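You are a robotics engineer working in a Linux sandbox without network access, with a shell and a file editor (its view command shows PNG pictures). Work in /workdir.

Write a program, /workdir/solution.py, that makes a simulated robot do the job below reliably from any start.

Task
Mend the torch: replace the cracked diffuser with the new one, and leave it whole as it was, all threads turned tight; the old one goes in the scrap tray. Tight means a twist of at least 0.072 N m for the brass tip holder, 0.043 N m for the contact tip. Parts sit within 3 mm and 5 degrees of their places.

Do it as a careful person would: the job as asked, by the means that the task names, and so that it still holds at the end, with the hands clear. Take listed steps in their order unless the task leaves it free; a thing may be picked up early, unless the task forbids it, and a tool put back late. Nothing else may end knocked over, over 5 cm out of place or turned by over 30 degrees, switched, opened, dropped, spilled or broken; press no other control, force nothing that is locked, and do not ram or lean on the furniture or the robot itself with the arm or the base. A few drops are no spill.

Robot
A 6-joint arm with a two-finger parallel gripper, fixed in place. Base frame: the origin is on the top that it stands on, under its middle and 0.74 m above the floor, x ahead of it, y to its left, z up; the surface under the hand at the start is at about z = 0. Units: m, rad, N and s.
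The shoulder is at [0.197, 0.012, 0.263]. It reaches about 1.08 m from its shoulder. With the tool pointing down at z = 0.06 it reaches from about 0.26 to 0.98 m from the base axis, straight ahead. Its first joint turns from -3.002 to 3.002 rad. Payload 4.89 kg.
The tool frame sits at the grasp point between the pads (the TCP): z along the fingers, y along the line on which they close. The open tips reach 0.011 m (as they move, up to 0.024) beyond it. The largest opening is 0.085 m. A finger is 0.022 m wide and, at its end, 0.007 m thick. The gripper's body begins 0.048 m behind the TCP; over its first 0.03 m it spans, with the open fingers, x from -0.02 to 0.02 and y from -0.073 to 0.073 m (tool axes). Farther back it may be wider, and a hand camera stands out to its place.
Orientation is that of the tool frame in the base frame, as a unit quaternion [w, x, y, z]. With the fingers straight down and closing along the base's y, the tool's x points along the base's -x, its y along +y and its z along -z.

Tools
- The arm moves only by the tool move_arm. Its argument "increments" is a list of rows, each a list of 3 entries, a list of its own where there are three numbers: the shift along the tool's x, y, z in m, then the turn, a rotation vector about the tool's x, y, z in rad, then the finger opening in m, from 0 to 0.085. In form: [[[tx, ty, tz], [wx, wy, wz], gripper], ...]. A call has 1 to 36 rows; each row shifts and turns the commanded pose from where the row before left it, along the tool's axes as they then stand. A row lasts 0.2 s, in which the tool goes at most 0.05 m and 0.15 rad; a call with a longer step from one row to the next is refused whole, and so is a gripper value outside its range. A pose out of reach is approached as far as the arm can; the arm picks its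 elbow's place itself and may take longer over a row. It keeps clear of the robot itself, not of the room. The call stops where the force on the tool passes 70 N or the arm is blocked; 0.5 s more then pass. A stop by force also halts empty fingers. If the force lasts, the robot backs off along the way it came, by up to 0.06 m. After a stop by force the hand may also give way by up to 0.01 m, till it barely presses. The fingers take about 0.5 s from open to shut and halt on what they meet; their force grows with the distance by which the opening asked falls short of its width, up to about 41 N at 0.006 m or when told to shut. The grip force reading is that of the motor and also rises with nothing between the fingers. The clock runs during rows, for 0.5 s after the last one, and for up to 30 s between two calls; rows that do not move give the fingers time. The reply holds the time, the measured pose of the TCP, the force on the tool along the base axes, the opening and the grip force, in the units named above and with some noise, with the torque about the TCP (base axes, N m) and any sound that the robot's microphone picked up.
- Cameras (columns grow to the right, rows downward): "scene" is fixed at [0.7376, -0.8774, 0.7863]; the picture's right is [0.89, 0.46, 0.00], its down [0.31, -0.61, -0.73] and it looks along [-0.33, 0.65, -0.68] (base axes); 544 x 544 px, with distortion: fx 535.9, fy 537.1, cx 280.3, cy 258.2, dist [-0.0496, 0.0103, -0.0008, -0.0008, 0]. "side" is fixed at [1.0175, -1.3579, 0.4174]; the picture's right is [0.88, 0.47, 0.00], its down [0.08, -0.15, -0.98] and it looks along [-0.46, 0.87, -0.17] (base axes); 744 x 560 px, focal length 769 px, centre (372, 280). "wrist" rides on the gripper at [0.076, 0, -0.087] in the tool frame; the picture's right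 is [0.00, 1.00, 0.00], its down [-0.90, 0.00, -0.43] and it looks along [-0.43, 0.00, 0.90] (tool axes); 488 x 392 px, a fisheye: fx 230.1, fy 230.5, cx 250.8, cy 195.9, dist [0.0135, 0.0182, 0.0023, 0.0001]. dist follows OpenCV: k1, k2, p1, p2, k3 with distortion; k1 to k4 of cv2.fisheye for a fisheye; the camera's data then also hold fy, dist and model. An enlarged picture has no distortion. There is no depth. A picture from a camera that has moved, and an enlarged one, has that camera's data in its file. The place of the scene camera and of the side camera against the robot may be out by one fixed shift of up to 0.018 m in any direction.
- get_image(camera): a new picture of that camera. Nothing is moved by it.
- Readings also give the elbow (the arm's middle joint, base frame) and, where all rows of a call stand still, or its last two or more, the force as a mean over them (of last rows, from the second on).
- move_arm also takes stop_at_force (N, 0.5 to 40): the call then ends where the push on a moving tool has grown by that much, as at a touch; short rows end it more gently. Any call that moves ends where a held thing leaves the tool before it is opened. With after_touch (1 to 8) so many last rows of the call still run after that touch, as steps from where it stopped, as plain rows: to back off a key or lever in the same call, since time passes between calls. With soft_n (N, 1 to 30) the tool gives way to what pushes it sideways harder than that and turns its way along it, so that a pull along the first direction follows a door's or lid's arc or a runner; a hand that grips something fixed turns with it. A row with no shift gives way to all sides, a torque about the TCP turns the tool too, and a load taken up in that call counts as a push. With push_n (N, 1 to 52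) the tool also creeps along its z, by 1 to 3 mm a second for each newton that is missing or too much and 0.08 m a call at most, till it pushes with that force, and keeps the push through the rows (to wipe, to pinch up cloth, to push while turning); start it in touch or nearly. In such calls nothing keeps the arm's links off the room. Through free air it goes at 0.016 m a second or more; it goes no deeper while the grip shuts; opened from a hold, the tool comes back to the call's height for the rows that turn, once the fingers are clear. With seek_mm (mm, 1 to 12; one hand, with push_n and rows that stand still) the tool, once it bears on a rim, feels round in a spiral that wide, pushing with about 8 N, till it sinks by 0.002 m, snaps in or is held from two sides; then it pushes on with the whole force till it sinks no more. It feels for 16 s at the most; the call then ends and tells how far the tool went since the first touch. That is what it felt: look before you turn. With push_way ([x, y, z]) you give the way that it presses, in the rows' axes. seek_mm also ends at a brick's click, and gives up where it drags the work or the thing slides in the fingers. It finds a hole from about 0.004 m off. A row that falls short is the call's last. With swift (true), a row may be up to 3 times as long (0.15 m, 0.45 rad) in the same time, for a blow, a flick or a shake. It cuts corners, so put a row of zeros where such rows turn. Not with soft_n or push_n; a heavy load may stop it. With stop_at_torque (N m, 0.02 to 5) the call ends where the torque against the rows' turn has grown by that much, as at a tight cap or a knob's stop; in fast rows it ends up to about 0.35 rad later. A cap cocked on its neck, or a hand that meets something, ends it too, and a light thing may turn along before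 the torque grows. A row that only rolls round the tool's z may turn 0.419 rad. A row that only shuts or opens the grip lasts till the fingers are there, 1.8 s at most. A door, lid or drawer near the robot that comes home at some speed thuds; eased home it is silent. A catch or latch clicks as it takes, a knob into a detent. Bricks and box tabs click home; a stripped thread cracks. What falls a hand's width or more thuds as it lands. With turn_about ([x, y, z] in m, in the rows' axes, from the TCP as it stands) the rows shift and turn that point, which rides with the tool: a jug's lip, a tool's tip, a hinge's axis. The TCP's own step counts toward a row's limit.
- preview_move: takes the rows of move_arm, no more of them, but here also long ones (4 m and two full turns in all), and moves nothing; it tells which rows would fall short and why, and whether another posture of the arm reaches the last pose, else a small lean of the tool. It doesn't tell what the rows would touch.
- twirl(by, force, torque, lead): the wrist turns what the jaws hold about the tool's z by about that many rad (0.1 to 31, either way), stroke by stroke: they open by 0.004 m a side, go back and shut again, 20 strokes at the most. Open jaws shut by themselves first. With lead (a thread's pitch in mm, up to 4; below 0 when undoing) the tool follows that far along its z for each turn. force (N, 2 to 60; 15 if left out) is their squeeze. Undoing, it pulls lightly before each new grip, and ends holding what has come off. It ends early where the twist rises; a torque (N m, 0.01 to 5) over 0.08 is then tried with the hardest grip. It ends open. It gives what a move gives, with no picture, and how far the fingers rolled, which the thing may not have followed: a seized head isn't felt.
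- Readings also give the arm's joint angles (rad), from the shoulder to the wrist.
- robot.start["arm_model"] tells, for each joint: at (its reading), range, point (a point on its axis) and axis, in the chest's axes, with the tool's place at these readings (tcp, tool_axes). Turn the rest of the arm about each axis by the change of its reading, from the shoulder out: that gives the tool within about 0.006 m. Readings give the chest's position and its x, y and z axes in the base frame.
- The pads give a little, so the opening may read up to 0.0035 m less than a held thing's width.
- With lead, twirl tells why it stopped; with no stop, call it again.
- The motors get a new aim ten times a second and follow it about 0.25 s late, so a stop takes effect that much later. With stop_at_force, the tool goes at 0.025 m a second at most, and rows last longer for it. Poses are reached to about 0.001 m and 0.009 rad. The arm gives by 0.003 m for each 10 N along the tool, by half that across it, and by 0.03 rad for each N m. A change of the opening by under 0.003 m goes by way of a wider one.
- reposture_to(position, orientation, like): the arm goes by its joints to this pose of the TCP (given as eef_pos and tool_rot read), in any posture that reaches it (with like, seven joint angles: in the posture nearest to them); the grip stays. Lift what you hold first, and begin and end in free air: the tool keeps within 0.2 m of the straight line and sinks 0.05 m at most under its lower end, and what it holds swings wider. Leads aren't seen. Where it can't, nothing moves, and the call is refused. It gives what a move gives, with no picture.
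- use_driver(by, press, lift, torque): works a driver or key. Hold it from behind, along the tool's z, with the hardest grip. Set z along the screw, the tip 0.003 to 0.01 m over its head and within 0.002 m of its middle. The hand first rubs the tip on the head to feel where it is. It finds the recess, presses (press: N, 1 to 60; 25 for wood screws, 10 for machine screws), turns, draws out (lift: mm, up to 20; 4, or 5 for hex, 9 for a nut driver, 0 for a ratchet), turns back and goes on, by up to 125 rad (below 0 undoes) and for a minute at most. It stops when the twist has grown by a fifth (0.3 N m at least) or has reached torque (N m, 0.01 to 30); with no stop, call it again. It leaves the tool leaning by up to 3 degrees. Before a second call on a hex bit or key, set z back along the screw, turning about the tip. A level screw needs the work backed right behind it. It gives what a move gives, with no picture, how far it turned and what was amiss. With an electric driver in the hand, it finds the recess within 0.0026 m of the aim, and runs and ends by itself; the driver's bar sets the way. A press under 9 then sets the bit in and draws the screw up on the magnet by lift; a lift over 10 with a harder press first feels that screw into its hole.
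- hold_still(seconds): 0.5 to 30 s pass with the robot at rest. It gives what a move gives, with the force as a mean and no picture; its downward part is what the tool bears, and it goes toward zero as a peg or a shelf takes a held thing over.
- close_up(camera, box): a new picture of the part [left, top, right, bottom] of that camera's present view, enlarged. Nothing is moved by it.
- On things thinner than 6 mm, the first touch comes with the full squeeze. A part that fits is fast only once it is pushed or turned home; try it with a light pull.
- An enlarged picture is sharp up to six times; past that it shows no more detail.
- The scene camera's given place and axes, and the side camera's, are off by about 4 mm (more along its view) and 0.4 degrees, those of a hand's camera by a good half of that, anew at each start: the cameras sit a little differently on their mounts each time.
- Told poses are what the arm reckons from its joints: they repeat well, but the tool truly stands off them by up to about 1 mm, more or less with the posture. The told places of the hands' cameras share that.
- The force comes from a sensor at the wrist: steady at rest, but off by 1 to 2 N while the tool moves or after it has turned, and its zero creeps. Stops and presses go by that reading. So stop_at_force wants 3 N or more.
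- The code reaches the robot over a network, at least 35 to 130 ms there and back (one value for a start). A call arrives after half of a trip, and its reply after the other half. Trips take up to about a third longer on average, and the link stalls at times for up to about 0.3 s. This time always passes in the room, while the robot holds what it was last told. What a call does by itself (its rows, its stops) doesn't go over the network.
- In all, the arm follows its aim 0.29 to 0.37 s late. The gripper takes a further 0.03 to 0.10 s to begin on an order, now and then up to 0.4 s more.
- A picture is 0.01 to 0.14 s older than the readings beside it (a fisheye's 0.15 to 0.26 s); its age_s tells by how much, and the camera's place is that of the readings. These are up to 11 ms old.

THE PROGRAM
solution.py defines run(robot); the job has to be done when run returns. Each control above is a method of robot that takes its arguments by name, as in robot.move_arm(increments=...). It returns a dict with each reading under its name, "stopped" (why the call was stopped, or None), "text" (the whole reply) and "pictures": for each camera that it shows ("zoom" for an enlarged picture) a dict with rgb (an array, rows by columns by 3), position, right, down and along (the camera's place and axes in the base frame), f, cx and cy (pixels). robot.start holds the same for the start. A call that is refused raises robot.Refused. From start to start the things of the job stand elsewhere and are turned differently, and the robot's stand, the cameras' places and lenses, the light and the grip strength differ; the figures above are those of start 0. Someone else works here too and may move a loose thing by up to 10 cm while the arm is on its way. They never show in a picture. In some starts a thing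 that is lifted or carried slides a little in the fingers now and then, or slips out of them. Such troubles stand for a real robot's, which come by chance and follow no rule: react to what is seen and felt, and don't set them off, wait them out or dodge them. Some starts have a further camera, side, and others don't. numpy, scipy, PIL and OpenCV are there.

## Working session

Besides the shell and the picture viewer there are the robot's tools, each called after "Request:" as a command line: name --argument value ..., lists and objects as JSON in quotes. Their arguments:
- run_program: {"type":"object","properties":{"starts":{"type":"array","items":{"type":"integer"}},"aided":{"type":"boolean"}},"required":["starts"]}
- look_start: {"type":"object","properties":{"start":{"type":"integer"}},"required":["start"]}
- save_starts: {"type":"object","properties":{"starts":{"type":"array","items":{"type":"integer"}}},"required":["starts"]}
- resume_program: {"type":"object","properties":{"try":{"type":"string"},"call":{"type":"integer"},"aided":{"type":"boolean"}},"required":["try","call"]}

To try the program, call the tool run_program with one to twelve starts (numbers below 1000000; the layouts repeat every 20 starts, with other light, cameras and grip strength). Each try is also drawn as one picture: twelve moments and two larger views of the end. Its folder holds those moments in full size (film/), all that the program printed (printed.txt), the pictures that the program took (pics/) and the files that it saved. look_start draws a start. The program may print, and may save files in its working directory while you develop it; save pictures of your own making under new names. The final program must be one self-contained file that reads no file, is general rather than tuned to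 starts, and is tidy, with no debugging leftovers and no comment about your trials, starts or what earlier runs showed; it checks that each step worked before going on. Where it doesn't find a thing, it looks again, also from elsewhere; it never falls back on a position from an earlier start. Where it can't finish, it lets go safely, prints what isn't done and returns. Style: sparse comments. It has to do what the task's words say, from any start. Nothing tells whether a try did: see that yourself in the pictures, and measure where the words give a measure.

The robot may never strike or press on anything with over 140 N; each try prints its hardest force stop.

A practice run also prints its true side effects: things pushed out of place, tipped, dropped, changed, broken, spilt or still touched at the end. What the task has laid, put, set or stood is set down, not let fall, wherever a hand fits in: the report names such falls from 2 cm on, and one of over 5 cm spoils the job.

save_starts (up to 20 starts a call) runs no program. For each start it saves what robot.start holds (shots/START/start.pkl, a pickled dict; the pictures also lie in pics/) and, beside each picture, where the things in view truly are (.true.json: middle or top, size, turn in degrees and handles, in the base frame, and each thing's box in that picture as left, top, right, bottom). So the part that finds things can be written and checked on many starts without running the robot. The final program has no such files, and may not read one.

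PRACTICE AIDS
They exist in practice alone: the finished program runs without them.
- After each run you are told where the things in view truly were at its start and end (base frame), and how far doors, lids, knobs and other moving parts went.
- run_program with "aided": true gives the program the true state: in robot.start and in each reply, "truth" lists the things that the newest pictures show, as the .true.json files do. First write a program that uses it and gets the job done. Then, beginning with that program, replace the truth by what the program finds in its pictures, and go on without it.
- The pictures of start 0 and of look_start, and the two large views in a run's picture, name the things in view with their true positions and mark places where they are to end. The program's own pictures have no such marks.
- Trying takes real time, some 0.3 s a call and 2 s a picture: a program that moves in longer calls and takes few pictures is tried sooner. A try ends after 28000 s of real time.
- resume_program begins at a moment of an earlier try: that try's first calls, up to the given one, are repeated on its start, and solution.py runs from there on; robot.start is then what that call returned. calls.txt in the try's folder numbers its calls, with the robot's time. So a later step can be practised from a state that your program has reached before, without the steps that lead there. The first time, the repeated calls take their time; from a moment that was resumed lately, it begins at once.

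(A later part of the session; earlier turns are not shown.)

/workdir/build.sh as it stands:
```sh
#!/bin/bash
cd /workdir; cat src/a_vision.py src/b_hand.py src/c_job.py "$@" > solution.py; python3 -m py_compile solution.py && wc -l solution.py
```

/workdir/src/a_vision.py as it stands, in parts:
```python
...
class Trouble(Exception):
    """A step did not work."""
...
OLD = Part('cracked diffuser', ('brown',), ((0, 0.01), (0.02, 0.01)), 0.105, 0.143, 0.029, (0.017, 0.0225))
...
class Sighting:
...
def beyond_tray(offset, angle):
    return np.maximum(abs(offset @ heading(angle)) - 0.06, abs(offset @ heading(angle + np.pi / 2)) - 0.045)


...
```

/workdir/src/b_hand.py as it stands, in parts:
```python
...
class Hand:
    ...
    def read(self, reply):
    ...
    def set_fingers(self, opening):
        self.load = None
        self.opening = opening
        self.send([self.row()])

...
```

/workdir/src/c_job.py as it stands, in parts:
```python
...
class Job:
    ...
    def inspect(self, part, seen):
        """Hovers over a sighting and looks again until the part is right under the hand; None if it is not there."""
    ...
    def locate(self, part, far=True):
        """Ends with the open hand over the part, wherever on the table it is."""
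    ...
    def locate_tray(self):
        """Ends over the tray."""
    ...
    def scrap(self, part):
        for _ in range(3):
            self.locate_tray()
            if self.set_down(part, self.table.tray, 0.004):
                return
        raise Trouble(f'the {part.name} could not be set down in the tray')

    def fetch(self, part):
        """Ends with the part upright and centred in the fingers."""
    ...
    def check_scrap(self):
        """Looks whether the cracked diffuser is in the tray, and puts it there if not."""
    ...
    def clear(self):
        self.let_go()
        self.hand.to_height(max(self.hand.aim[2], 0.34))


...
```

```bash
cd /workdir && cat src/c_job.py
```

```text
# Outline of the hand in tool axes: fingertips, knuckles, body, camera and wrist.
HAND = np.vstack([
    [(x, y, FINGERTIP) for x in (-0.011, 0.011) for y in (-0.028, -0.02, 0.02, 0.028)],
    [(x, y, z) for x in (-0.02, 0, 0.02) for s in (-1, 1) for y, z in ((0.045 * s, -0.005), (0.06 * s, -0.02), (0.073 * s, -0.045))],
    [(x, y, -0.045) for x in (-0.02, 0, 0.02) for y in (-0.04, -0.02, 0, 0.02, 0.04)],
    circle(0.042, -0.075, 12),
    [(x, y, -0.06) for x in (0.06, 0.08, 0.1) for y in (-0.025, 0, 0.025)],
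    circle(0.055, -0.16, 12),
])


class Table:
    """What stands where: the torch, the tray, loose parts, and a map of all else that is not bare wood."""

    def __init__(self):
        self.torch = self.tray = self.tray_angle = None
        self.grid = self.taken = self.low = self.tall = None
        self.parts = {}

    def chart(self, views):
        grid = self.grid = Grid(self.torch, 0.6, 0.003)
        taken = np.max([v.sample(grid.points(0), 'wood') for v in views], 0) < 0.5
        taken = ndimage.binary_opening(taken, border_value=1)
        known = grid.distance(self.torch) < 0.06
        if self.tray is not None:
            known |= beyond_tray(grid.xy - self.tray, self.tray_angle) < 0.015
        self.tall = grid.distance_to(~grid.larger(~grid.larger(taken & ~known, 0.012), 0.01))
        self.taken = taken
        self.unmark(*self.parts)

    def unmark(self, *parts):
        """Takes known loose parts out of the map; they are reckoned with one by one."""
        small = self.taken & ~self.grid.larger(self.taken, 0.0045)
        for part in parts:
            self.taken &= ~ndimage.binary_propagation(small & (self.grid.distance(self.parts[part].xy) < 0.012), mask=small)
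        self.low = self.grid.distance_to(self.taken)

    def posts(self, but=None):
        """Round obstacles as (place, radius, height)."""
        posts = [(self.torch, 0.016, TORCH_TOP), (self.torch, 0.034, 0.05)]
        for part, seen in self.parts.items():
            if part is not but:
                lying = seen.way is not None
                posts.append((seen.xy, max(part.radius, lying * part.height / 2), 2 * part.radius if lying else part.height))
        return posts

    def room(self, p, yaw, tilt=0.0, but=None, low=True):
        """The least gap between the hand and anything round it."""
        points = p + HAND @ frame(yaw, tilt).T
        gaps = [self.grid.value(self.tall, points) + 0.25 * np.clip(points[:, 2] - 0.03, 0, 0.1) - 0.01]
        if low:
            gaps.append(self.grid.value(self.low, points[points[:, 2] < 0.033]) + 0.004)
        for xy, radius, height in self.posts(but):
            gaps.append(np.linalg.norm(points[points[:, 2] < height + 0.005, :2] - xy, axis=1) - radius)
        return np.concatenate(gaps).min()

    def freedom(self, part):
        """By how much each place is roomier than a turning hand needs for this part."""
        grid = self.grid
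        spare = [self.low - 0.05, self.tall - 0.11, grid.distance(self.torch) - 0.135,
                 grid.distance((0, 0)) - 0.37, 0.78 - grid.distance((0, 0))]
        for other, seen in self.parts.items():
            if other is not part:
                spare.append(grid.distance(seen.xy) - (0.125 if NOZZLE in (part, other) else 0.08))
        return np.min(spare, 0)

    def free_place(self, part, avoid=()):
        spare = np.min([self.freedom(part)] + [self.grid.distance(xy) - 0.06 for xy in avoid], 0)
        xy, _ = self.grid.peak(10 * np.minimum(spare - 0.004, 0) - self.grid.distance(self.torch))
        if self.grid.value(spare, xy) < -0.02:
            raise Trouble('there is no free place on the table')
        return xy

    def hidden(self, view, grid, level):
        """Cells where the torch or something large is seen, not a loose part."""
        covered = self.grid.value(self.tall, grid.xy) < -0.015
        for z in np.arange(0.04, min(TORCH_TOP, view.origin[2] - 0.02), 0.008):
            scale = (view.origin[2] - level) / (view.origin[2] - z)
            covered |= grid.distance(cast(at(self.torch, z)[None], view.origin, level)[0]) < 0.018 * scale
        return covered


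class Job:
    def __init__(self, robot):
        self.robot = robot
        self.hand = Hand(robot)
        self.table = Table()
        self.rise = 0.0  # measured less nominal height of the torch
        self.offset = np.zeros(3)  # the held part's axis, in tool axes

    # Moving about

    def travel(self, xy, z, yaw=None):
        hand, table = self.hand, self.table
        hang = hand.load.hold if hand.load else FINGERTIP
        level = max(z, hand.aim[2])
        if apart(hand.aim, xy) > 0.012:
            path = np.linspace(hand.aim[:2], np.asarray(xy)[:2], 30)
            level = max(level, TORCH_TOP + hang + 0.018)
            if table.grid is None or table.grid.value(table.tall, path).min() < 0.02:
                level = max(level, 0.3 + hang)
        if level > hand.aim[2] + 0.001:
            hand.to_height(level)
        yaw = hand.yaw if yaw is None else yaw
        if abs(yaw - hand.yaw) > 1.2 and level > 0.2:
            middle = hand.middle_yaw(hand.aim)
            hand.spin(np.clip(yaw, middle - hand.ROLL + 0.1, middle + hand.ROLL - 0.1) - hand.yaw)
        hand.go(at(xy, level), yaw, rest=int(level == z))
        hand.realign()
        if level > z:
            hand.to_height(z, rest=1)

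    def best_yaw(self, p, but=None, low=True, choices=None):
        """The yaw with most room at p and, of those with enough, the nearest."""
        middle = self.hand.middle_yaw(p)
        yaws = middle + wrap(np.linspace(-2.6, 2.6, 41) if choices is None else np.asarray(choices) - middle)
        return max((yaw for yaw in yaws if abs(yaw - middle) < self.hand.ROLL - 0.1),
                   key=lambda yaw: min(self.table.room(p, yaw, but=but, low=low), 0.03)
                   - 0.001 * abs(yaw - self.hand.yaw) - 0.001 * abs(yaw - middle))

    # Looking

    def overview(self, xy):
        """Two wrist pictures from high over xy, facing opposite ways."""
        hand = self.hand
        middle = hand.middle_yaw(xy)
        side = 1 if hand.yaw > middle else -1
        views = []
        for yaw in (middle + side * np.pi / 2, middle - side * np.pi / 2):
            self.travel(xy, SURVEY_Z, yaw)
            views.append(hand.look())
        return views

    def find_torch(self):
        hand, table = self.hand, self.table
        hand.set_fingers(0.05)
        workspace = Grid((0.45, 0), 0.7, 0.005)
        pictures = list(self.robot.start['pictures'].values())
        for lookout in ((0.45, -0.25), (0.45, 0.25), (0.6, 0), (0.25, -0.45), None):
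            xy, score = find_torch([View(p) for p in pictures], workspace)
            if score > 0.04 and hand.reaches(xy, 0.8):
                views = self.overview(xy)
                xy, score = find_torch(views, Grid(xy, 0.12, 0.002))
                if score > 0.15 and self.find_axis(xy, views):
                    return
            if lookout:
                views = self.overview(lookout)
                pictures = [v.camera for v in views] + [self.robot.get_image(camera='scene')['pictures']['scene']]
        raise Trouble('the torch was not found')

    def find_axis(self, near, views):
        """Looks into the nozzle from opposite sides, which cancels and measures the camera's error."""
        hand, table = self.hand, self.table
        hand.wood = views[0].wood
        middle = hand.middle_yaw(near)
        side = 1 if hand.yaw > middle else -1
        found = []
        for yaw in (middle + side * np.pi / 2, middle - side * np.pi / 2):
            self.travel(near, TORCH_TOP + 0.045, yaw)
            xy, score = find_mouth(hand.look_closely(at(near, TORCH_TOP), 0.028), near)
            if score < 0.45:
                return False
            found.append(xy)
        if apart(*found) > 0.025:
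            return False
        table.torch = np.mean(found, 0)
        hand.camera_shift = at(table.torch - found[1], 0) @ hand.R
        self.take_stock(views)
        return True

    def take_stock(self, views):
        """Brings the map, the tray and the loose parts up to date."""
        table = self.table
        xy, angle, fit = find_tray(views, Grid(table.torch, 0.5, 0.003))
        if fit > 1.3:
            table.tray, table.tray_angle = xy, angle
        table.chart(views)
        for part in list(table.parts) or [NEW]:
            found = self.candidates(part, views, table.torch)
            if found and found[0].misfit < 3:
                table.parts[part] = found[0]
                table.unmark(part)

    def candidates(self, part, views, middle):
        grid = Grid(middle, 0.45, 0.0012)
        found = [seen for view in views for seen in find_part(view, part, grid, self.table.hidden(view, grid, part.radius))]
        return sorted((s for s in found if s.misfit < part.slack and self.hand.reaches(s.xy)), key=lambda s: s.misfit)

    def inspect(self, part, seen):
        """Hovers over a sighting and looks again until the part is right under the hand; None if it is not there."""
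        hand, table = self.hand, self.table
        for _ in range(5):
            table.parts[part] = seen
            table.unmark(part)
            if seen.way is None:
                yaw = self.best_yaw(at(seen.xy, part.hold), part)
            else:
                yaw = self.best_yaw(at(seen.xy, 0.026), part, choices=(seen.way, seen.way + np.pi))
            hand.set_fingers(0.058)
            z = part.height + 0.045
            while z < 0.22 and table.room(at(seen.xy, z), yaw, but=part) < 0.012:
                z += 0.02
            self.travel(seen.xy, z, yaw)
            half = 0.035 + part.height / 3
            view = hand.look_closely(at(seen.xy, part.height / 2 if seen.way is None else part.radius), half)
            grid = Grid(seen.xy, 0.11, 0.0005)
            found = find_part(view, part, grid, table.hidden(view, grid, part.radius))
            if not found or found[0].misfit > part.slack or not hand.reaches(found[0].xy):
                break
            fresh = found[0]
            same = (fresh.way is None) == (seen.way is None) and (fresh.way is None or abs(np.sin(fresh.way - seen.way)) < 0.2)
            if same and apart(fresh.xy, seen.xy) < 0.008:
                if fresh.misfit > 1.8 + 20 * part.height:
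                    break
                table.parts[part] = fresh
                return fresh
            seen = fresh
        del table.parts[part]
        return None

    def locate(self, part, far=True):
        """Ends with the open hand over the part, wherever on the table it is."""
        table = self.table
        if part in table.parts:
            seen = self.inspect(part, table.parts[part])
            if seen:
                return seen
        self.hand.set_fingers(0.05)
        for offset in np.vstack([np.zeros(3), circle(0.2, n=4)])[:5 if far else 1, :2]:
            lookout = table.torch + offset
            if not self.hand.reaches(lookout, 0.78):
                continue
            views = self.overview(lookout)
            if not offset.any():
                self.take_stock(views)
            tried = []
            for guess in self.candidates(part, views, lookout)[:5]:
                if all(apart(guess.xy, xy) > 0.02 for xy in tried):
                    tried.append(guess.xy)
                    seen = self.inspect(part, guess)
                    if seen:
                        return seen
        return None

    def locate_tray(self):
        """Ends over the tray."""
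        hand, table = self.hand, self.table
        for _ in range(5):
            if table.tray is not None:
                self.travel(table.tray, 0.23, self.best_yaw(at(table.tray, 0.033), hand.load, low=False))
                xy, angle, fit = find_tray([hand.look()], Grid(table.tray, 0.25, 0.003))
                moved = apart(xy, table.tray) > 0.012
                if fit > 1.1:
                    table.tray, table.tray_angle = xy, angle
                    if moved:
                        continue
                    return
            self.take_stock(self.overview(table.torch))
        raise Trouble('the scrap tray was not found')

    # Parts on the table

    def set_down(self, part, xy, floor=0.0):
        """Stands the held part at xy and lets go; false, still holding it, if something is in the way."""
        hand = self.hand
        z = floor + part.hold
        self.travel(xy, z + 0.04, self.best_yaw(at(xy, z), part, low=not floor))
        touched = hand.touch(z - 0.008, 3)
        if not touched or hand.p[2] > z + 0.011:
            hand.to_height(z + 0.04)
            return False
        hand.set_fingers(2 * part.radius + 0.012)
        self.table.parts[part] = Sighting(np.array(xy), None, 0.0)
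        hand.to_height(floor + part.height + 0.045)
        return True

    def park(self, part):
        refused = []
        for _ in range(4):
            refused.append(self.table.free_place(part, refused))
            if self.set_down(part, refused[-1]):
                return
        raise Trouble(f'the {part.name} could not be set down')

    def scrap(self, part):
        for _ in range(3):
            self.locate_tray()
            if self.set_down(part, self.table.tray, 0.004):
                return
        raise Trouble(f'the {part.name} could not be set down in the tray')

    def fetch(self, part):
        """Ends with the part upright and centred in the fingers."""
        hand, table = self.hand, self.table
        moved = False
        for _ in range(8):
            seen = self.locate(part)
            if seen is None:
                raise Trouble(f'the {part.name} was not found')
            if seen.way is not None:
                self.stand_up(part, seen)
                continue
            z = part.hold + 0.004 * (beyond_tray(seen.xy - table.tray, table.tray_angle) < 0)
            hand.opening = part.opening
            hand.go(at(seen.xy, hand.aim[2]), rest=1)
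            blocked = hand.touch(z) and hand.p[2] > z + 0.003
            if blocked or not hand.grasp(part):
                hand.set_fingers(part.opening)
                hand.to_height(part.height + 0.045)
                continue
            if part is not OLD and not self.centre(part) and not moved:
                moved = True
                self.park(part)
                continue
            del table.parts[part]
            return
        raise Trouble(f'the {part.name} could not be picked up')

    def centre(self, part):
        """Grips again a quarter turn on, so that both grips together centre the part; false if there is no room."""
        hand = self.hand
        self.offset = np.zeros(3)
        middle = hand.middle_yaw(hand.p)
        turns = [turn for turn in (np.pi / 2, -np.pi / 2) if abs(hand.yaw + turn - middle) < hand.ROLL - 0.1 and all(
            self.table.room(hand.aim, hand.yaw + turn * f, but=part) > 0.004 for f in (0.25, 0.5, 0.75, 1))]
        if not turns:
            return False
        turn = min(turns, key=lambda t: abs(hand.yaw + t - middle))
        for _ in range(2):
            before = hand.p
            hand.set_fingers(2 * part.radius + 0.014)
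            hand.spin(turn)
            if not hand.grasp(part):
                raise Slipped(f'the {part.name} got away')
            self.offset = np.array([(before - hand.p) @ hand.R[:, 0], 0, 0])
            turn = -turn
        return True

    def stand_up(self, part, seen):
        raise Trouble('lying')

    # Parts on the torch

    def grip_height(self, part):
        return part.seat + part.hold + self.rise

    def over_torch(self, z, yaw=None):
        hand = self.hand
        if yaw is None:
            middle = hand.middle_yaw(self.table.torch)
            yaw = np.clip(hand.yaw, middle - 2.2, middle + 2.2)
        self.travel(self.table.torch, z, yaw)

    def probe(self, part):
        """Feels for the part's top with the fingertips: how far over its seat it is, None if it is not on the torch."""
        hand = self.hand
        top = part.seat + part.height + FINGERTIP + self.rise
        start = max(part.post + part.height + FINGERTIP + self.rise, top + 0.01) + 0.005
        self.over_torch(start)
        hand.set_fingers(0.0 if part is HOLDER else 0.0145)
        touched = hand.touch(top - 0.0045)
        height = hand.p[2] - top
        hand.to_height(hand.p[2] + 0.006)
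        return height if touched and height > -0.003 else None

    def take_hold(self, part, height=0.0, yaw=None):
        """Grips the part on the torch, so far over its seat."""
        hand = self.hand
        hand.set_fingers(part.opening)
        z = self.grip_height(part) + height
        self.over_torch(z, yaw)
        if not hand.grasp(part):
            hand.set_fingers(part.opening)
            raise Trouble(f'the {part.name} was not found on the torch')
        self.offset = np.zeros(3)

    def regrip(self, part, turn=0.0, z=None, widths=None):
        hand = self.hand
        hand.set_fingers(0.026)
        if turn:
            hand.spin(turn)
        if z is not None:
            hand.go(at(self.table.torch, z))
        if not hand.grasp(part, widths):
            raise Slipped(f'the {part.name} got away')

    def find_flats(self):
        """Turns the hand until the fingers lie on the holder's flats, where it is narrowest."""
        hand = self.hand
        side = -np.sign(hand.roll) or 1
        for _ in range(5):
            before = hand.width
            if before < 0.0165:
                return
            self.regrip(HOLDER, -side * (np.pi / 6 - np.arccos(min(before / 0.0184, 1))))
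            if hand.width > before:
                side = -side

    def wind(self, roll):
        """The turn, in whole flats, that brings the wrist nearest to this angle without passing it."""
        flats = (self.hand.roll - roll) / (np.pi / 3)
        return (np.ceil(flats) if roll > 0 else np.floor(flats)) * np.pi / 3

    def is_fast(self):
        """Tries the held part with a light pull and comes back; stays up if it follows."""
        hand = self.hand
        z = hand.aim[2]
        if not hand.to_height(z + 0.006, stop_at_force=5):
            return False
        hand.to_height(z)
        return True

    def unscrew(self):
        hand = self.hand
        stroke = 4 * np.pi / 3
        z = hand.aim[2]
        self.find_flats()
        for _ in range(14):
            self.regrip(HOLDER, self.wind(2.85), z)
            z += PITCH * stroke / (2 * np.pi)
            hand.to_height(z + 0.0005)
            hand.spin(stroke)
            if not self.is_fast():
                return
        raise Trouble('the tip holder did not come off')

    def take_off(self, part):
        """Moves the part from the torch to the table, or the cracked one to the tray."""
        hand, table = self.hand, self.table
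        height = 0.0
        for _ in range(6):
            try:
                if height is None:
                    self.fetch(part)
                else:
                    self.take_hold(part, height, hand.middle_yaw(table.torch) - 2.0 if part is HOLDER else None)
                    if part is HOLDER:
                        self.unscrew()
                    hand.to_height(part.post + part.hold + self.rise + 0.012, step=0.008)
                return self.scrap(part) if part is OLD else self.park(part)
            except Trouble as trouble:
                height = self.recover(part, trouble)
        raise Trouble(f'the {part.name} could not be taken off')

    def recover(self, part, trouble):
        """Gets the hand free after a mishap and tells where the part is on the torch, if it is."""
        hand = self.hand
        print(f'{trouble}; trying again')
        self.let_go()
        height = self.probe(part)
        if height is not None:
            self.table.parts.pop(part, None)
        return height

    def let_go(self):
        """Leaves what is held on the torch or on the table, and lifts the open hand."""
        hand, table = self.hand, self.table
        part = hand.load
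        if part and not (apart(hand.p, table.torch) < 0.01 and hand.p[2] - part.hold < part.post - 0.004):
            try:
                self.park(part)
            except Slipped:
                pass
        hand.set_fingers(max(0.04, min(hand.width + 0.012, 0.085)))
        hand.to_height(max(hand.aim[2], 0.24))
        if hand.tilt:
            hand.go(tilt=0.0)

    def axis_point(self, z, nudge=0.0):
        """Where the TCP must be for the held part to be on the torch's axis."""
        return at(self.table.torch + nudge, z) - self.hand.aim_R @ self.offset

    def work_down(self, part, z, nudges):
        """Lowers the held part towards z; where it catches, twists it under a light press, a little aside each time."""
        hand = self.hand
        hand.touch(z - 0.003)
        for nudge in nudges:
            if hand.p[2] < z + 0.0045:
                break
            level = hand.p[2]
            hand.to_height(level + 0.0007)
            hand.go(self.axis_point(level + 0.0007, nudge), hand.yaw + 0.45 * (hand.roll > -2.4))
            hand.to_height(level - 0.002)
            hand.spin(-0.45, 0.12)
            hand.touch(z - 0.003)
        return hand.p[2] - z

    def push_on(self, part):
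        """Seats the held part; lets go only if it is well down over the torch."""
        hand = self.hand
        z = self.grip_height(part)
        entry = z + SNAP * (part is NOZZLE)
        left = self.work_down(part, entry, NUDGES[:7])
        safe = part.post - part.seat - (0.035 if part in (NOZZLE, GUARD) else 0.007)
        if hand.p[2] - z > safe:
            left = self.work_down(part, entry, NUDGES[7:])
        if hand.p[2] - z > safe:
            hand.to_height(hand.p[2] + 0.01)
            raise Trouble(f'the {part.name} did not go over the torch')
        if part is NOZZLE and left < 0.006:
            hand.touch(z - 0.006, 25)
        hand.to_height(hand.p[2])

    def start_thread(self):
        """Turns the held holder into its thread, until a pull no longer lifts it."""
        hand = self.hand
        entry = self.grip_height(HOLDER) + THREAD
        for nudge in NUDGES:
            hand.go(self.axis_point(hand.aim[2], nudge))
            hand.touch(entry - 0.008)
            z = hand.p[2]
            hand.to_height(z - 0.0015)
            self.turn_in()
            hand.to_height(hand.p[2])
            if self.is_fast():
                return
            hand.to_height(z + 0.004)
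            hand.spin(hand.roll + 2.5)
        hand.to_height(entry + 0.02)
        raise Trouble('the tip holder did not take the thread')

    def turn_in(self):
        """One clockwise stroke; true if the twist rose."""
        hand = self.hand
        while hand.roll < 1.3:
            if hand.spin(-np.pi / 3, 0.15, stop_at_torque=0.1):
                return True
        return False

    def tighten(self, part, twist, widths=None):
        """Turns on in small steps until the twist is felt; returns the most that was felt."""
        hand = self.hand
        hand.set_fingers(0.026)
        if hand.roll > 1.8:
            hand.spin(2 * np.pi / 3)
        zero, felt = hand.twist, 0.0
        for _ in range(3):
            if not hand.grasp(part, widths):
                raise Trouble(f'the {part.name} could not be gripped')
            for _ in range(10):
                hand.spin(-0.03)
                if hand.twist - zero > twist:
                    break
            loaded = hand.twist
            hand.set_fingers(0.026)
            zero = hand.twist
            felt = max(felt, loaded - zero)
            if felt > 0.85 * twist:
                break
        return felt

    def screw_on(self):
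        hand = self.hand
        self.start_thread()
        z = self.grip_height(HOLDER) + 0.002
        self.regrip(HOLDER, 0.0, z)
        self.find_flats()
        for _ in range(14):
            self.regrip(HOLDER, self.wind(-2.85), z)
            hand.to_height(z - 0.001)
            if self.turn_in() and self.tighten(HOLDER, 0.17) > 0.12:
                return
        raise Trouble('the tip holder did not come tight')

    def tighten_tip(self):
        hand = self.hand
        z, widths = self.grip_height(HOLDER) + 0.0245, (0.008, 0.0125)
        hand.set_fingers(0.026)
        self.over_torch(z)
        for _ in range(12):
            if self.tighten(HOLDER, 0.085, widths) > 0.058:
                return
            self.regrip(HOLDER, self.wind(-2.85), z, widths)
            self.turn_in()
        raise Trouble('the contact tip did not come tight')

    def put_on(self, part):
        """Fits the part from the table, until its top is felt at the right height."""
        hand, table = self.hand, self.table
        height = None
        for _ in range(8):
            try:
                middle = hand.middle_yaw(table.torch)
                if height is None:
                    self.fetch(part)
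                    z = part.post + part.hold + self.rise + 0.008
                    self.over_torch(z + 0.008, middle + 2.5 if part is HOLDER else None)
                    hand.go(self.axis_point(z))
                else:
                    turn = np.copysign(np.pi / 2, hand.roll)
                    self.take_hold(part, height, middle + 2.5 if part is HOLDER else hand.yaw + turn)
                if part is HOLDER:
                    self.screw_on()
                else:
                    self.push_on(part)
                hand.set_fingers(part.opening)
                height = self.probe(part)
                if height is not None and height < 0.002:
                    return
            except Trouble as trouble:
                height = self.recover(part, trouble)
        raise Trouble(f'the {part.name} could not be fitted')

    def measure_torch(self):
        height = self.probe(NOZZLE)
        if height is None or height > 0.01:
            raise Trouble('the nozzle was not felt where it was seen')
        self.rise = height

    def check_scrap(self):
        """Looks whether the cracked diffuser is in the tray, and puts it there if not."""
        table = self.table
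        for _ in range(3):
            self.hand.set_fingers(0.05)
            self.locate_tray()
            view = self.hand.look_closely(at(table.tray, 0.01), 0.08)
            for seen in find_part(view, OLD, Grid(table.tray, 0.08, 0.0005)):
                if seen.misfit < 3 and beyond_tray(seen.xy - table.tray, table.tray_angle) < -0.005:
                    return
            try:
                self.fetch(OLD)
                self.scrap(OLD)
            except Slipped as trouble:
                print(f'{trouble}; trying again')
        raise Trouble('the cracked diffuser was not seen in the tray')

    def clear(self):
        self.let_go()
        self.hand.to_height(max(self.hand.aim[2], 0.34))


NUDGES = np.vstack([np.zeros(3), circle(0.0008, n=6), circle(0.0016, n=8), circle(0.0026, n=10)])[:, :2]


def plan(job):
    steps = [('find the torch', job.find_torch, ()), ('measure the torch', job.measure_torch, ())]
    steps += [(f'take off the {p.name}', job.take_off, (p,)) for p in (NOZZLE, GUARD, HOLDER, RING, OLD)]
    steps += [(f'fit the {p.name}', job.put_on, (p,)) for p in (NEW, RING, HOLDER)]
    steps += [('tighten the contact tip', job.tighten_tip, ())]
    steps += [(f'fit the {p.name}', job.put_on, (p,)) for p in (GUARD, NOZZLE)]
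    steps += [('see the cracked diffuser in the tray', job.check_scrap, ())]
    return steps


def run(robot):
    job = Job(robot)
    steps = plan(job)
    try:
        while steps:
            _, step, arguments = steps[0]
            step(*arguments)
            steps.pop(0)
        print('The torch is mended.')
    except (Trouble, robot.Refused) as trouble:
        print(f'Stopped: {trouble}. Not done: ' + '; '.join(name for name, _, _ in steps) + '.')
    try:
        job.clear()
    except (Trouble, robot.Refused) as trouble:
        print(f'The hand could not be cleared: {trouble}.')
```

```bash
cd /workdir && python3 - <<'E'
s=open('src/c_job.py').read()
a=s.index("    def check_scrap(self):"); b=s.index("    def clear(self):")
s=s[:a]+'''    def check_scrap(self):
        """Looks whether the cracked diffuser is in the tray, and puts it there if not."""
        table = self.table
        for _ in range(3):
            self.hand.set_fingers(0.05)
            self.locate_tray()
            seen = self.inspect(OLD, Sighting(table.tray, None, 0.0)) or self.locate(OLD)
            if seen is None:
                break
            if table.in_tray(seen.xy):
                return
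            try:
                self.fetch(OLD)
                self.scrap(OLD)
            except Slipped as trouble:
                print(f'{trouble}; trying again')
        raise Trouble('the cracked diffuser was not seen in the tray')

'''+s[b:]
s=s.replace('''    def posts(self, but=None):''','''    def in_tray(self, xy):
        return self.tray is not None and beyond_tray(xy - self.tray, self.tray_angle) < 0

    def posts(self, but=None):''')
s=s.replace("z = part.hold + 0.004 * (beyond_tray(seen.xy - table.tray, table.tray_angle) < 0)","z = part.hold + 0.004 * table.in_tray(seen.xy)")
open('src/c_job.py','w').write(s)
E
./build.sh dev/trace.py
```

```text
1177 solution.py
```

Request:
run_program --starts '[1]'

```text
start 1: the program ran to its end; ended at 638 s after 412 calls; force stops 0; side effects: none; picture: runs/024_start1/film.png
truly, at the start (base frame, m): diffuser middle [0.487, -0.438, 0.01], turned 94.0 degrees; contact tip middle [0.378, -0.428, 0.164], turned -45.0 degrees; copper nozzle middle [0.378, -0.428, 0.135], turned -45.0 degrees; scrap top [0.547, -0.58, 0.004], turned 136.0 degrees
truly, at the end (base frame, m): diffuser middle [0.378, -0.428, 0.115], turned 73.0 degrees; contact tip middle [0.378, -0.428, 0.164], turned -120.0 degrees; copper nozzle middle [0.378, -0.428, 0.135], turned -142.0 degrees; cracked diffuser middle [0.549, -0.581, 0.014], turned -82.0 degrees; scrap top [0.547, -0.58, 0.004], turned 136.0 degrees; scrap tray middle [0.547, -0.58, 0.014], turned 136.0 degrees; leaflet middle [0.533, -0.221, 0.133], turned -50.0 degrees
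The torch is mended.
```

Request:
run_program --starts '[2,3,4,5,6,7,8,9,10,11,12,13]'

```text
start 2: the program ran to its end; ended at 603 s after 397 calls; force stops 0; side effects: none; picture: runs/025_start2/film.png
truly, at the start (base frame, m): diffuser middle [0.369, -0.253, 0.01], turned -110.0 degrees; spatter guard middle [0.378, -0.357, 0.146], turned -45.0 degrees; contact tip middle [0.378, -0.357, 0.164], turned -45.0 degrees; copper nozzle middle [0.378, -0.357, 0.135], turned -45.0 degrees; scrap top [0.52, -0.445, 0.004], turned 139.0 degrees; leaflet middle [0.58, -0.113, 0.133], turned -44.0 degrees
truly, at the end (base frame, m): diffuser middle [0.378, -0.357, 0.115], turned -109.0 degrees; spatter guard middle [0.378, -0.357, 0.146], turned -24.0 degrees; contact tip middle [0.378, -0.357, 0.164], turned -149.0 degrees; copper nozzle middle [0.379, -0.358, 0.135], turned -154.0 degrees; cracked diffuser middle [0.523, -0.445, 0.014], turned -65.0 degrees; scrap top [0.52, -0.445, 0.004], turned 139.0 degrees; scrap tray middle [0.52, -0.445, 0.014], turned 139.0 degrees; leaflet middle [0.58, -0.113, 0.133], turned -44.0 degrees
The torch is mended.

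start 3: the program ran to its end; ended at 574 s after 422 calls; force stops 0; side effects: none; picture: runs/025_start3/film.png
truly, at the start (base frame, m): diffuser middle [0.464, -0.622, 0.01], turned 0.0 degrees; spatter guard middle [0.343, -0.392, 0.146], turned -45.0 degrees; contact tip middle [0.343, -0.392, 0.164], turned -45.0 degrees; copper nozzle middle [0.343, -0.392, 0.135], turned -45.0 degrees; scrap top [0.462, -0.397, 0.004], turned 9.0 degrees; leaflet middle [0.62, -0.129, 0.133], turned -36.0 degrees
truly, at the end (base frame, m): diffuser middle [0.343, -0.392, 0.115], turned -1.0 degrees; spatter guard middle [0.343, -0.392, 0.146], turned -92.0 degrees; contact tip middle [0.343, -0.392, 0.164], turned -94.0 degrees; copper nozzle middle [0.343, -0.392, 0.135], turned -94.0 degrees; cracked diffuser middle [0.464, -0.395, 0.014], turned -50.0 degrees; scrap top [0.462, -0.397, 0.004], turned 9.0 degrees; scrap tray middle [0.462, -0.397, 0.014], turned 9.0 degrees; leaflet middle [0.62, -0.129, 0.133], turned -36.0 degrees
the nozzle slipped out; trying again
The torch is mended.

start 4: the program ran to its end; ended at 597 s after 401 calls; force stops 0; side effects: none; picture: runs/025_start4/film.png
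truly, at the start (base frame, m): diffuser middle [0.57, -0.309, 0.01], turned 171.0 degrees; spatter guard middle [0.484, -0.322, 0.146], turned -45.0 degrees; contact tip middle [0.484, -0.322, 0.164], turned -45.0 degrees; copper nozzle middle [0.484, -0.322, 0.135], turned -45.0 degrees; scrap top [0.576, -0.499, 0.004], turned -172.0 degrees
truly, at the end (base frame, m): diffuser middle [0.484, -0.322, 0.115], turned 163.0 degrees; spatter guard middle [0.484, -0.322, 0.146], turned -39.0 degrees; contact tip middle [0.484, -0.322, 0.164], turned -73.0 degrees; copper nozzle middle [0.484, -0.322, 0.136], turned -39.0 degrees; cracked diffuser middle [0.577, -0.497, 0.014], turned -73.0 degrees; scrap top [0.576, -0.499, 0.004], turned -172.0 degrees; scrap tray middle [0.576, -0.499, 0.014], turned -172.0 degrees; leaflet middle [0.648, -0.159, 0.133], turned -35.0 degrees
The torch is mended.

start 5: the program ran to its end; ended at 598 s after 408 calls; force stops 0; side effects: none; picture: runs/025_start5/film.png
truly, at the start (base frame, m): diffuser middle [0.458, -0.335, 0.01], turned 27.0 degrees; spatter guard middle [0.414, -0.392, 0.146], turned -45.0 degrees; contact tip middle [0.414, -0.392, 0.164], turned -45.0 degrees; copper nozzle middle [0.414, -0.392, 0.135], turned -45.0 degrees; scrap top [0.393, -0.542, 0.004], turned 131.0 degrees; scrap tray middle [0.393, -0.542, 0.014], turned 131.0 degrees
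truly, at the end (base frame, m): diffuser middle [0.414, -0.392, 0.115], turned 38.0 degrees; spatter guard middle [0.414, -0.393, 0.146], turned -93.0 degrees; contact tip middle [0.414, -0.392, 0.164], turned -145.0 degrees; copper nozzle middle [0.414, -0.393, 0.135], turned -46.0 degrees; cracked diffuser middle [0.395, -0.543, 0.014], turned -108.0 degrees; scrap top [0.393, -0.542, 0.004], turned 131.0 degrees; scrap tray middle [0.393, -0.542, 0.014], turned 131.0 degrees
The torch is mended.

start 6: the program ran to its end; ended at 583 s after 400 calls; force stops 0; side effects: none; picture: runs/025_start6/film.png
truly, at the start (base frame, m): diffuser middle [0.384, -0.315, 0.01], turned 115.0 degrees; copper nozzle middle [0.449, -0.357, 0.135], turned -45.0 degrees; scrap top [0.629, -0.46, 0.004], turned -45.0 degrees
truly, at the end (base frame, m): diffuser middle [0.449, -0.357, 0.115], turned 86.0 degrees; contact tip middle [0.449, -0.357, 0.164], turned -139.0 degrees; copper nozzle middle [0.449, -0.357, 0.135], turned -144.0 degrees; cracked diffuser middle [0.629, -0.459, 0.014], turned -22.0 degrees; scrap top [0.629, -0.46, 0.004], turned -45.0 degrees; scrap tray middle [0.629, -0.46, 0.014], turned -45.0 degrees
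The torch is mended.

start 7: the program ran to its end; ended at 552 s after 395 calls; force stops 0; side effects: none; picture: runs/025_start7/film.png
truly, at the start (base frame, m): diffuser middle [0.414, -0.392, 0.01], turned -99.0 degrees; spatter guard middle [0.414, -0.251, 0.146], turned -45.0 degrees; contact tip middle [0.414, -0.251, 0.164], turned -45.0 degrees; copper nozzle middle [0.414, -0.251, 0.135], turned -45.0 degrees; scrap top [0.547, -0.289, 0.004], turned -41.0 degrees; leaflet middle [0.614, 0.001, 0.133], turned -34.0 degrees; scrap tray middle [0.547, -0.289, 0.014], turned -41.0 degrees
truly, at the end (base frame, m): diffuser middle [0.414, -0.251, 0.115], turned -101.0 degrees; spatter guard middle [0.414, -0.251, 0.146], turned -44.0 degrees; contact tip middle [0.414, -0.251, 0.164], turned 46.0 degrees; copper nozzle middle [0.414, -0.251, 0.135], turned -153.0 degrees; cracked diffuser middle [0.55, -0.29, 0.014], turned -92.0 degrees; scrap top [0.547, -0.289, 0.004], turned -41.0 degrees; scrap tray middle [0.547, -0.289, 0.014], turned -41.0 degrees; leaflet middle [0.614, 0.001, 0.133], turned -34.0 degrees
The torch is mended.

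start 8: the program ran to its end; ended at 498 s after 354 calls; force stops 0; side effects: none; picture: runs/025_start8/film.png
truly, at the start (base frame, m): diffuser middle [0.614, 0.285, 0.01], turned 87.0 degrees; spatter guard middle [0.57, 0.165, 0.146], turned 0.0 degrees; contact tip middle [0.57, 0.165, 0.164], turned 0.0 degrees; copper nozzle middle [0.57, 0.165, 0.135], turned 0.0 degrees; scrap top [0.806, 0.105, 0.004], turned -118.0 degrees
truly, at the end (base frame, m): diffuser middle [0.57, 0.165, 0.115], turned 63.0 degrees; insulator ring middle [0.57, 0.165, 0.129], turned 54.0 degrees; spatter guard middle [0.552, 0.303, 0.013], turned 14.0 degrees; brass tip holder middle [0.714, 0.112, 0.008], turned -96.0 degrees; contact tip middle [0.712, 0.092, 0.006], turned -97.0 degrees; copper nozzle middle [0.552, 0.027, 0.046], turned 29.0 degrees; cracked diffuser middle [0.804, 0.105, 0.014], turned -17.0 degrees; scrap top [0.806, 0.105, 0.004], turned -118.0 degrees; scrap tray middle [0.806, 0.105, 0.014], turned -118.0 degrees; leaflet middle [0.46, 0.505, 0.133], turned 16.0 degrees
the tip holder slipped out; trying again
lying; trying again
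lying; trying again
lying; trying again
lying; trying again
lying; trying again
lying; trying again
lying; trying again
Stopped: the tip holder could not be fitted. Not done: fit the tip holder; tighten the contact tip; fit the spatter guard; fit the nozzle; see the cracked diffuser in the tray.

start 9: the program ran to its end; ended at 551 s after 397 calls; force stops 0; side effects: none; picture: runs/025_start9/film.png
truly, at the start (base frame, m): diffuser middle [0.6, -0.359, 0.01], turned 86.0 degrees; contact tip middle [0.484, -0.322, 0.164], turned -45.0 degrees; copper nozzle middle [0.484, -0.322, 0.135], turned -45.0 degrees; scrap top [0.546, -0.532, 0.004], turned 56.0 degrees
truly, at the end (base frame, m): diffuser middle [0.484, -0.321, 0.115], turned 82.0 degrees; contact tip middle [0.484, -0.322, 0.164], turned -134.0 degrees; copper nozzle middle [0.484, -0.322, 0.135], turned -143.0 degrees; cracked diffuser middle [0.548, -0.531, 0.014], turned -66.0 degrees; scrap top [0.546, -0.532, 0.004], turned 56.0 degrees; scrap tray middle [0.546, -0.532, 0.014], turned 56.0 degrees
The torch is mended.

start 10: the program ran to its end; ended at 582 s after 416 calls; force stops 0; side effects: none; picture: runs/025_start10/film.png
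truly, at the start (base frame, m): diffuser middle [0.45, -0.502, 0.01], turned -13.0 degrees; contact tip middle [0.414, -0.392, 0.164], turned -45.0 degrees; copper nozzle middle [0.414, -0.392, 0.135], turned -45.0 degrees; scrap top [0.548, -0.414, 0.004], turned -37.0 degrees
truly, at the end (base frame, m): diffuser middle [0.414, -0.392, 0.115], turned -13.0 degrees; spatter guard middle [0.414, -0.392, 0.146], turned -39.0 degrees; contact tip middle [0.414, -0.392, 0.164], turned -114.0 degrees; copper nozzle middle [0.414, -0.392, 0.135], turned -156.0 degrees; cracked diffuser middle [0.552, -0.416, 0.014], turned -11.0 degrees; scrap top [0.548, -0.414, 0.004], turned -37.0 degrees; scrap tray middle [0.548, -0.414, 0.014], turned -37.0 degrees; leaflet middle [0.724, -0.273, 0.133], turned -37.0 degrees
the arm fell short of its aim; trying again
The torch is mended.

start 11: the program ran to its end; ended at 579 s after 397 calls; force stops 0; side effects: none; picture: runs/025_start11/film.png
truly, at the start (base frame, m): diffuser middle [0.485, -0.546, 0.01], turned 135.0 degrees; contact tip middle [0.414, -0.392, 0.164], turned -45.0 degrees; copper nozzle middle [0.414, -0.392, 0.135], turned -45.0 degrees; scrap top [0.466, -0.325, 0.004], turned 146.0 degrees; leaflet middle [0.543, -0.099, 0.133], turned -48.0 degrees
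truly, at the end (base frame, m): diffuser middle [0.414, -0.393, 0.115], turned 120.0 degrees; contact tip middle [0.414, -0.392, 0.164], turned -143.0 degrees; copper nozzle middle [0.414, -0.393, 0.135], turned -143.0 degrees; cracked diffuser middle [0.468, -0.321, 0.014], turned -124.0 degrees; scrap top [0.466, -0.325, 0.004], turned 146.0 degrees; scrap tray middle [0.466, -0.325, 0.014], turned 146.0 degrees; leaflet middle [0.543, -0.099, 0.133], turned -48.0 degrees
The torch is mended.

start 12: the program ran to its end; ended at 441 s after 327 calls; force stops 0; side effects: none; picture: runs/025_start12/film.png
truly, at the start (base frame, m): diffuser middle [0.38, -0.658, 0.01], turned -124.0 degrees; contact tip middle [0.378, -0.428, 0.164], turned -45.0 degrees; copper nozzle middle [0.378, -0.428, 0.135], turned -45.0 degrees; scrap top [0.485, -0.604, 0.004], turned 37.0 degrees; leaflet middle [0.663, -0.257, 0.133], turned -34.0 degrees
truly, at the end (base frame, m): diffuser middle [0.378, -0.428, 0.115], turned -111.0 degrees; insulator ring middle [0.378, -0.428, 0.129], turned -5.0 degrees; spatter guard middle [0.36, -0.566, 0.013], turned -35.0 degrees; brass tip holder middle [0.519, -0.443, 0.008], turned 132.0 degrees; contact tip middle [0.535, -0.431, 0.006], turned 132.0 degrees; copper nozzle middle [0.24, -0.447, 0.046], turned -139.0 degrees; cracked diffuser middle [0.489, -0.608, 0.014], turned -91.0 degrees; scrap top [0.485, -0.604, 0.004], turned 37.0 degrees; scrap tray middle [0.485, -0.604, 0.014], turned 37.0 degrees; leaflet middle [0.663, -0.257, 0.133], turned -34.0 degrees
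the tip holder slipped out; trying again
lying; trying again
lying; trying again
lying; trying again
lying; trying again
lying; trying again
lying; trying again
lying; trying again
Stopped: the tip holder could not be fitted. Not done: fit the tip holder; tighten the contact tip; fit the spatter guard; fit the nozzle; see the cracked diffuser in the tray.

start 13: the program ran to its end; ended at 556 s after 403 calls; force stops 0; side effects: none; picture: runs/025_start13/film.png
truly, at the start (base frame, m): diffuser middle [0.342, -0.344, 0.01], turned -155.0 degrees; copper nozzle middle [0.449, -0.286, 0.135], turned -45.0 degrees; scrap top [0.577, -0.324, 0.004], turned -31.0 degrees
truly, at the end (base frame, m): diffuser middle [0.449, -0.287, 0.115], turned -158.0 degrees; spatter guard middle [0.449, -0.286, 0.146], turned -42.0 degrees; contact tip middle [0.449, -0.286, 0.164], turned -133.0 degrees; copper nozzle middle [0.449, -0.286, 0.135], turned -132.0 degrees; cracked diffuser middle [0.575, -0.323, 0.014], turned -25.0 degrees; scrap top [0.577, -0.324, 0.004], turned -31.0 degrees; scrap tray middle [0.577, -0.324, 0.014], turned -31.0 degrees; leaflet middle [0.657, -0.051, 0.133], turned -54.0 degrees
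The torch is mended.
```

```bash
cd /workdir && grep -n -B14 -A22 'Slipped' runs/025_start8/dbg.txt | head -70 | cut -c1-190; echo ======; grep -n -B10 -A3 'Slipped' runs/025_start12/dbg.txt | head -20 | cut -c1-190; echo =====; grep -n -B8 -A3 'Slipped' runs/025_start3/dbg.txt | head -20 | cut -c1-190; echo ====;  grep -n -B10 -A3 'fell short' runs/025_start10/dbg.txt | head -24 | cut -c1-220
```

```text
======
=====
====
533-  < centre(nozzle) = True
534- . #375 t524 travel/over_torch p[0.2746, -0.4092, 0.2703] q6 0.00 w0.0272 F[0.2, 0.0, -1.8] Tz-0.030 
535- . #376 t526 travel/over_torch p[0.4133, -0.3919, 0.2701] q6 0.29 w0.0272 F[-0.1, 0.0, -1.3] Tz-0.020 
536- . #377 t527 travel/over_torch p[0.4131, -0.392, 0.2669] q6 0.29 w0.0272 F[0.1, -0.1, -1.1] Tz-0.030 
537- . #378 t528 put_on/run p[0.4132, -0.3919, 0.2587] q6 0.29 w0.0272 F[0.2, 0.1, -0.8] Tz-0.010 
538- > push_on(nozzle)
539-  > work_down(nozzle 0.1698 arr)
540-   . #379 t532 touch/work_down p[0.4132, -0.3923, 0.1685] q6 0.29 w0.0272 F[0.6, -0.7, -4.8] Tz0.020 ['stopped in row 3: the force on the tool changed by as much a']
541-  < work_down(nozzle 0.1698 arr) = -0.0013
542-  . #380 t533 touch/push_on p[0.4135, -0.3922, 0.1609] q6 0.29 w0.0272 F[0.1, 0.1, 8.8] Tz0.010 ['heard: snap']
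543: ! push_on Trouble('the arm fell short of its aim')
544: > recover(nozzle the arm fell short of its aim)
545-  > let_go()
546-   . #381 t535 set_fingers/let_go p[0.4135, -0.3921, 0.1608] q6 0.29 w0.0403 F[0.1, -0.3, 0.1] Tz0.020 
547-   . #382 t536 let_go/recover p[0.4123, -0.3922, 0.2349] q6 0.28 w0.0403 F[0.3, -0.3, -0.8] Tz-0.020 
548-  > probe(nozzle)
549-   . #383 t537 travel/over_torch p[0.4126, -0.3923, 0.2962] q6 0.29 w0.0403 F[0.7, -0.2, -0.6] Tz-0.030 
550-   . #384 t538 travel/over_torch p[0.4127, -0.3925, 0.296] q6 0.29 w0.0403 F[0.5, -0.2, -0.8] Tz-0.010 
551-   . #385 t539 realign/travel p[0.4129, -0.3924, 0.3012] q6 0.29 w0.0403 F[0.1, -0.1, -0.6] Tz-0.020 
552-   . #386 t540 set_fingers/probe p[0.4128, -0.3924, 0.3011] q6 0.29 w0.0143 F[0.4, -0.2, -0.5] Tz-0.010 
553-   . #387 t545 touch/probe p[0.4131, -0.3924, 0.2051] q6 0.29 w0.0143 F[0.0, -0.1, 0.8] Tz-0.010 ['stopped in row 3: the force on the tool changed by as much a']
554-   . #388 t546 probe/recover p[0.4131, -0.3924, 0.2119] q6 0.29 w0.0143 F[0.0, 0.2, 0.0] Tz-0.020 
555-  < probe(nozzle) = 0.0003
556: < recover(nozzle the arm fell short of its aim) = 0.0003
```

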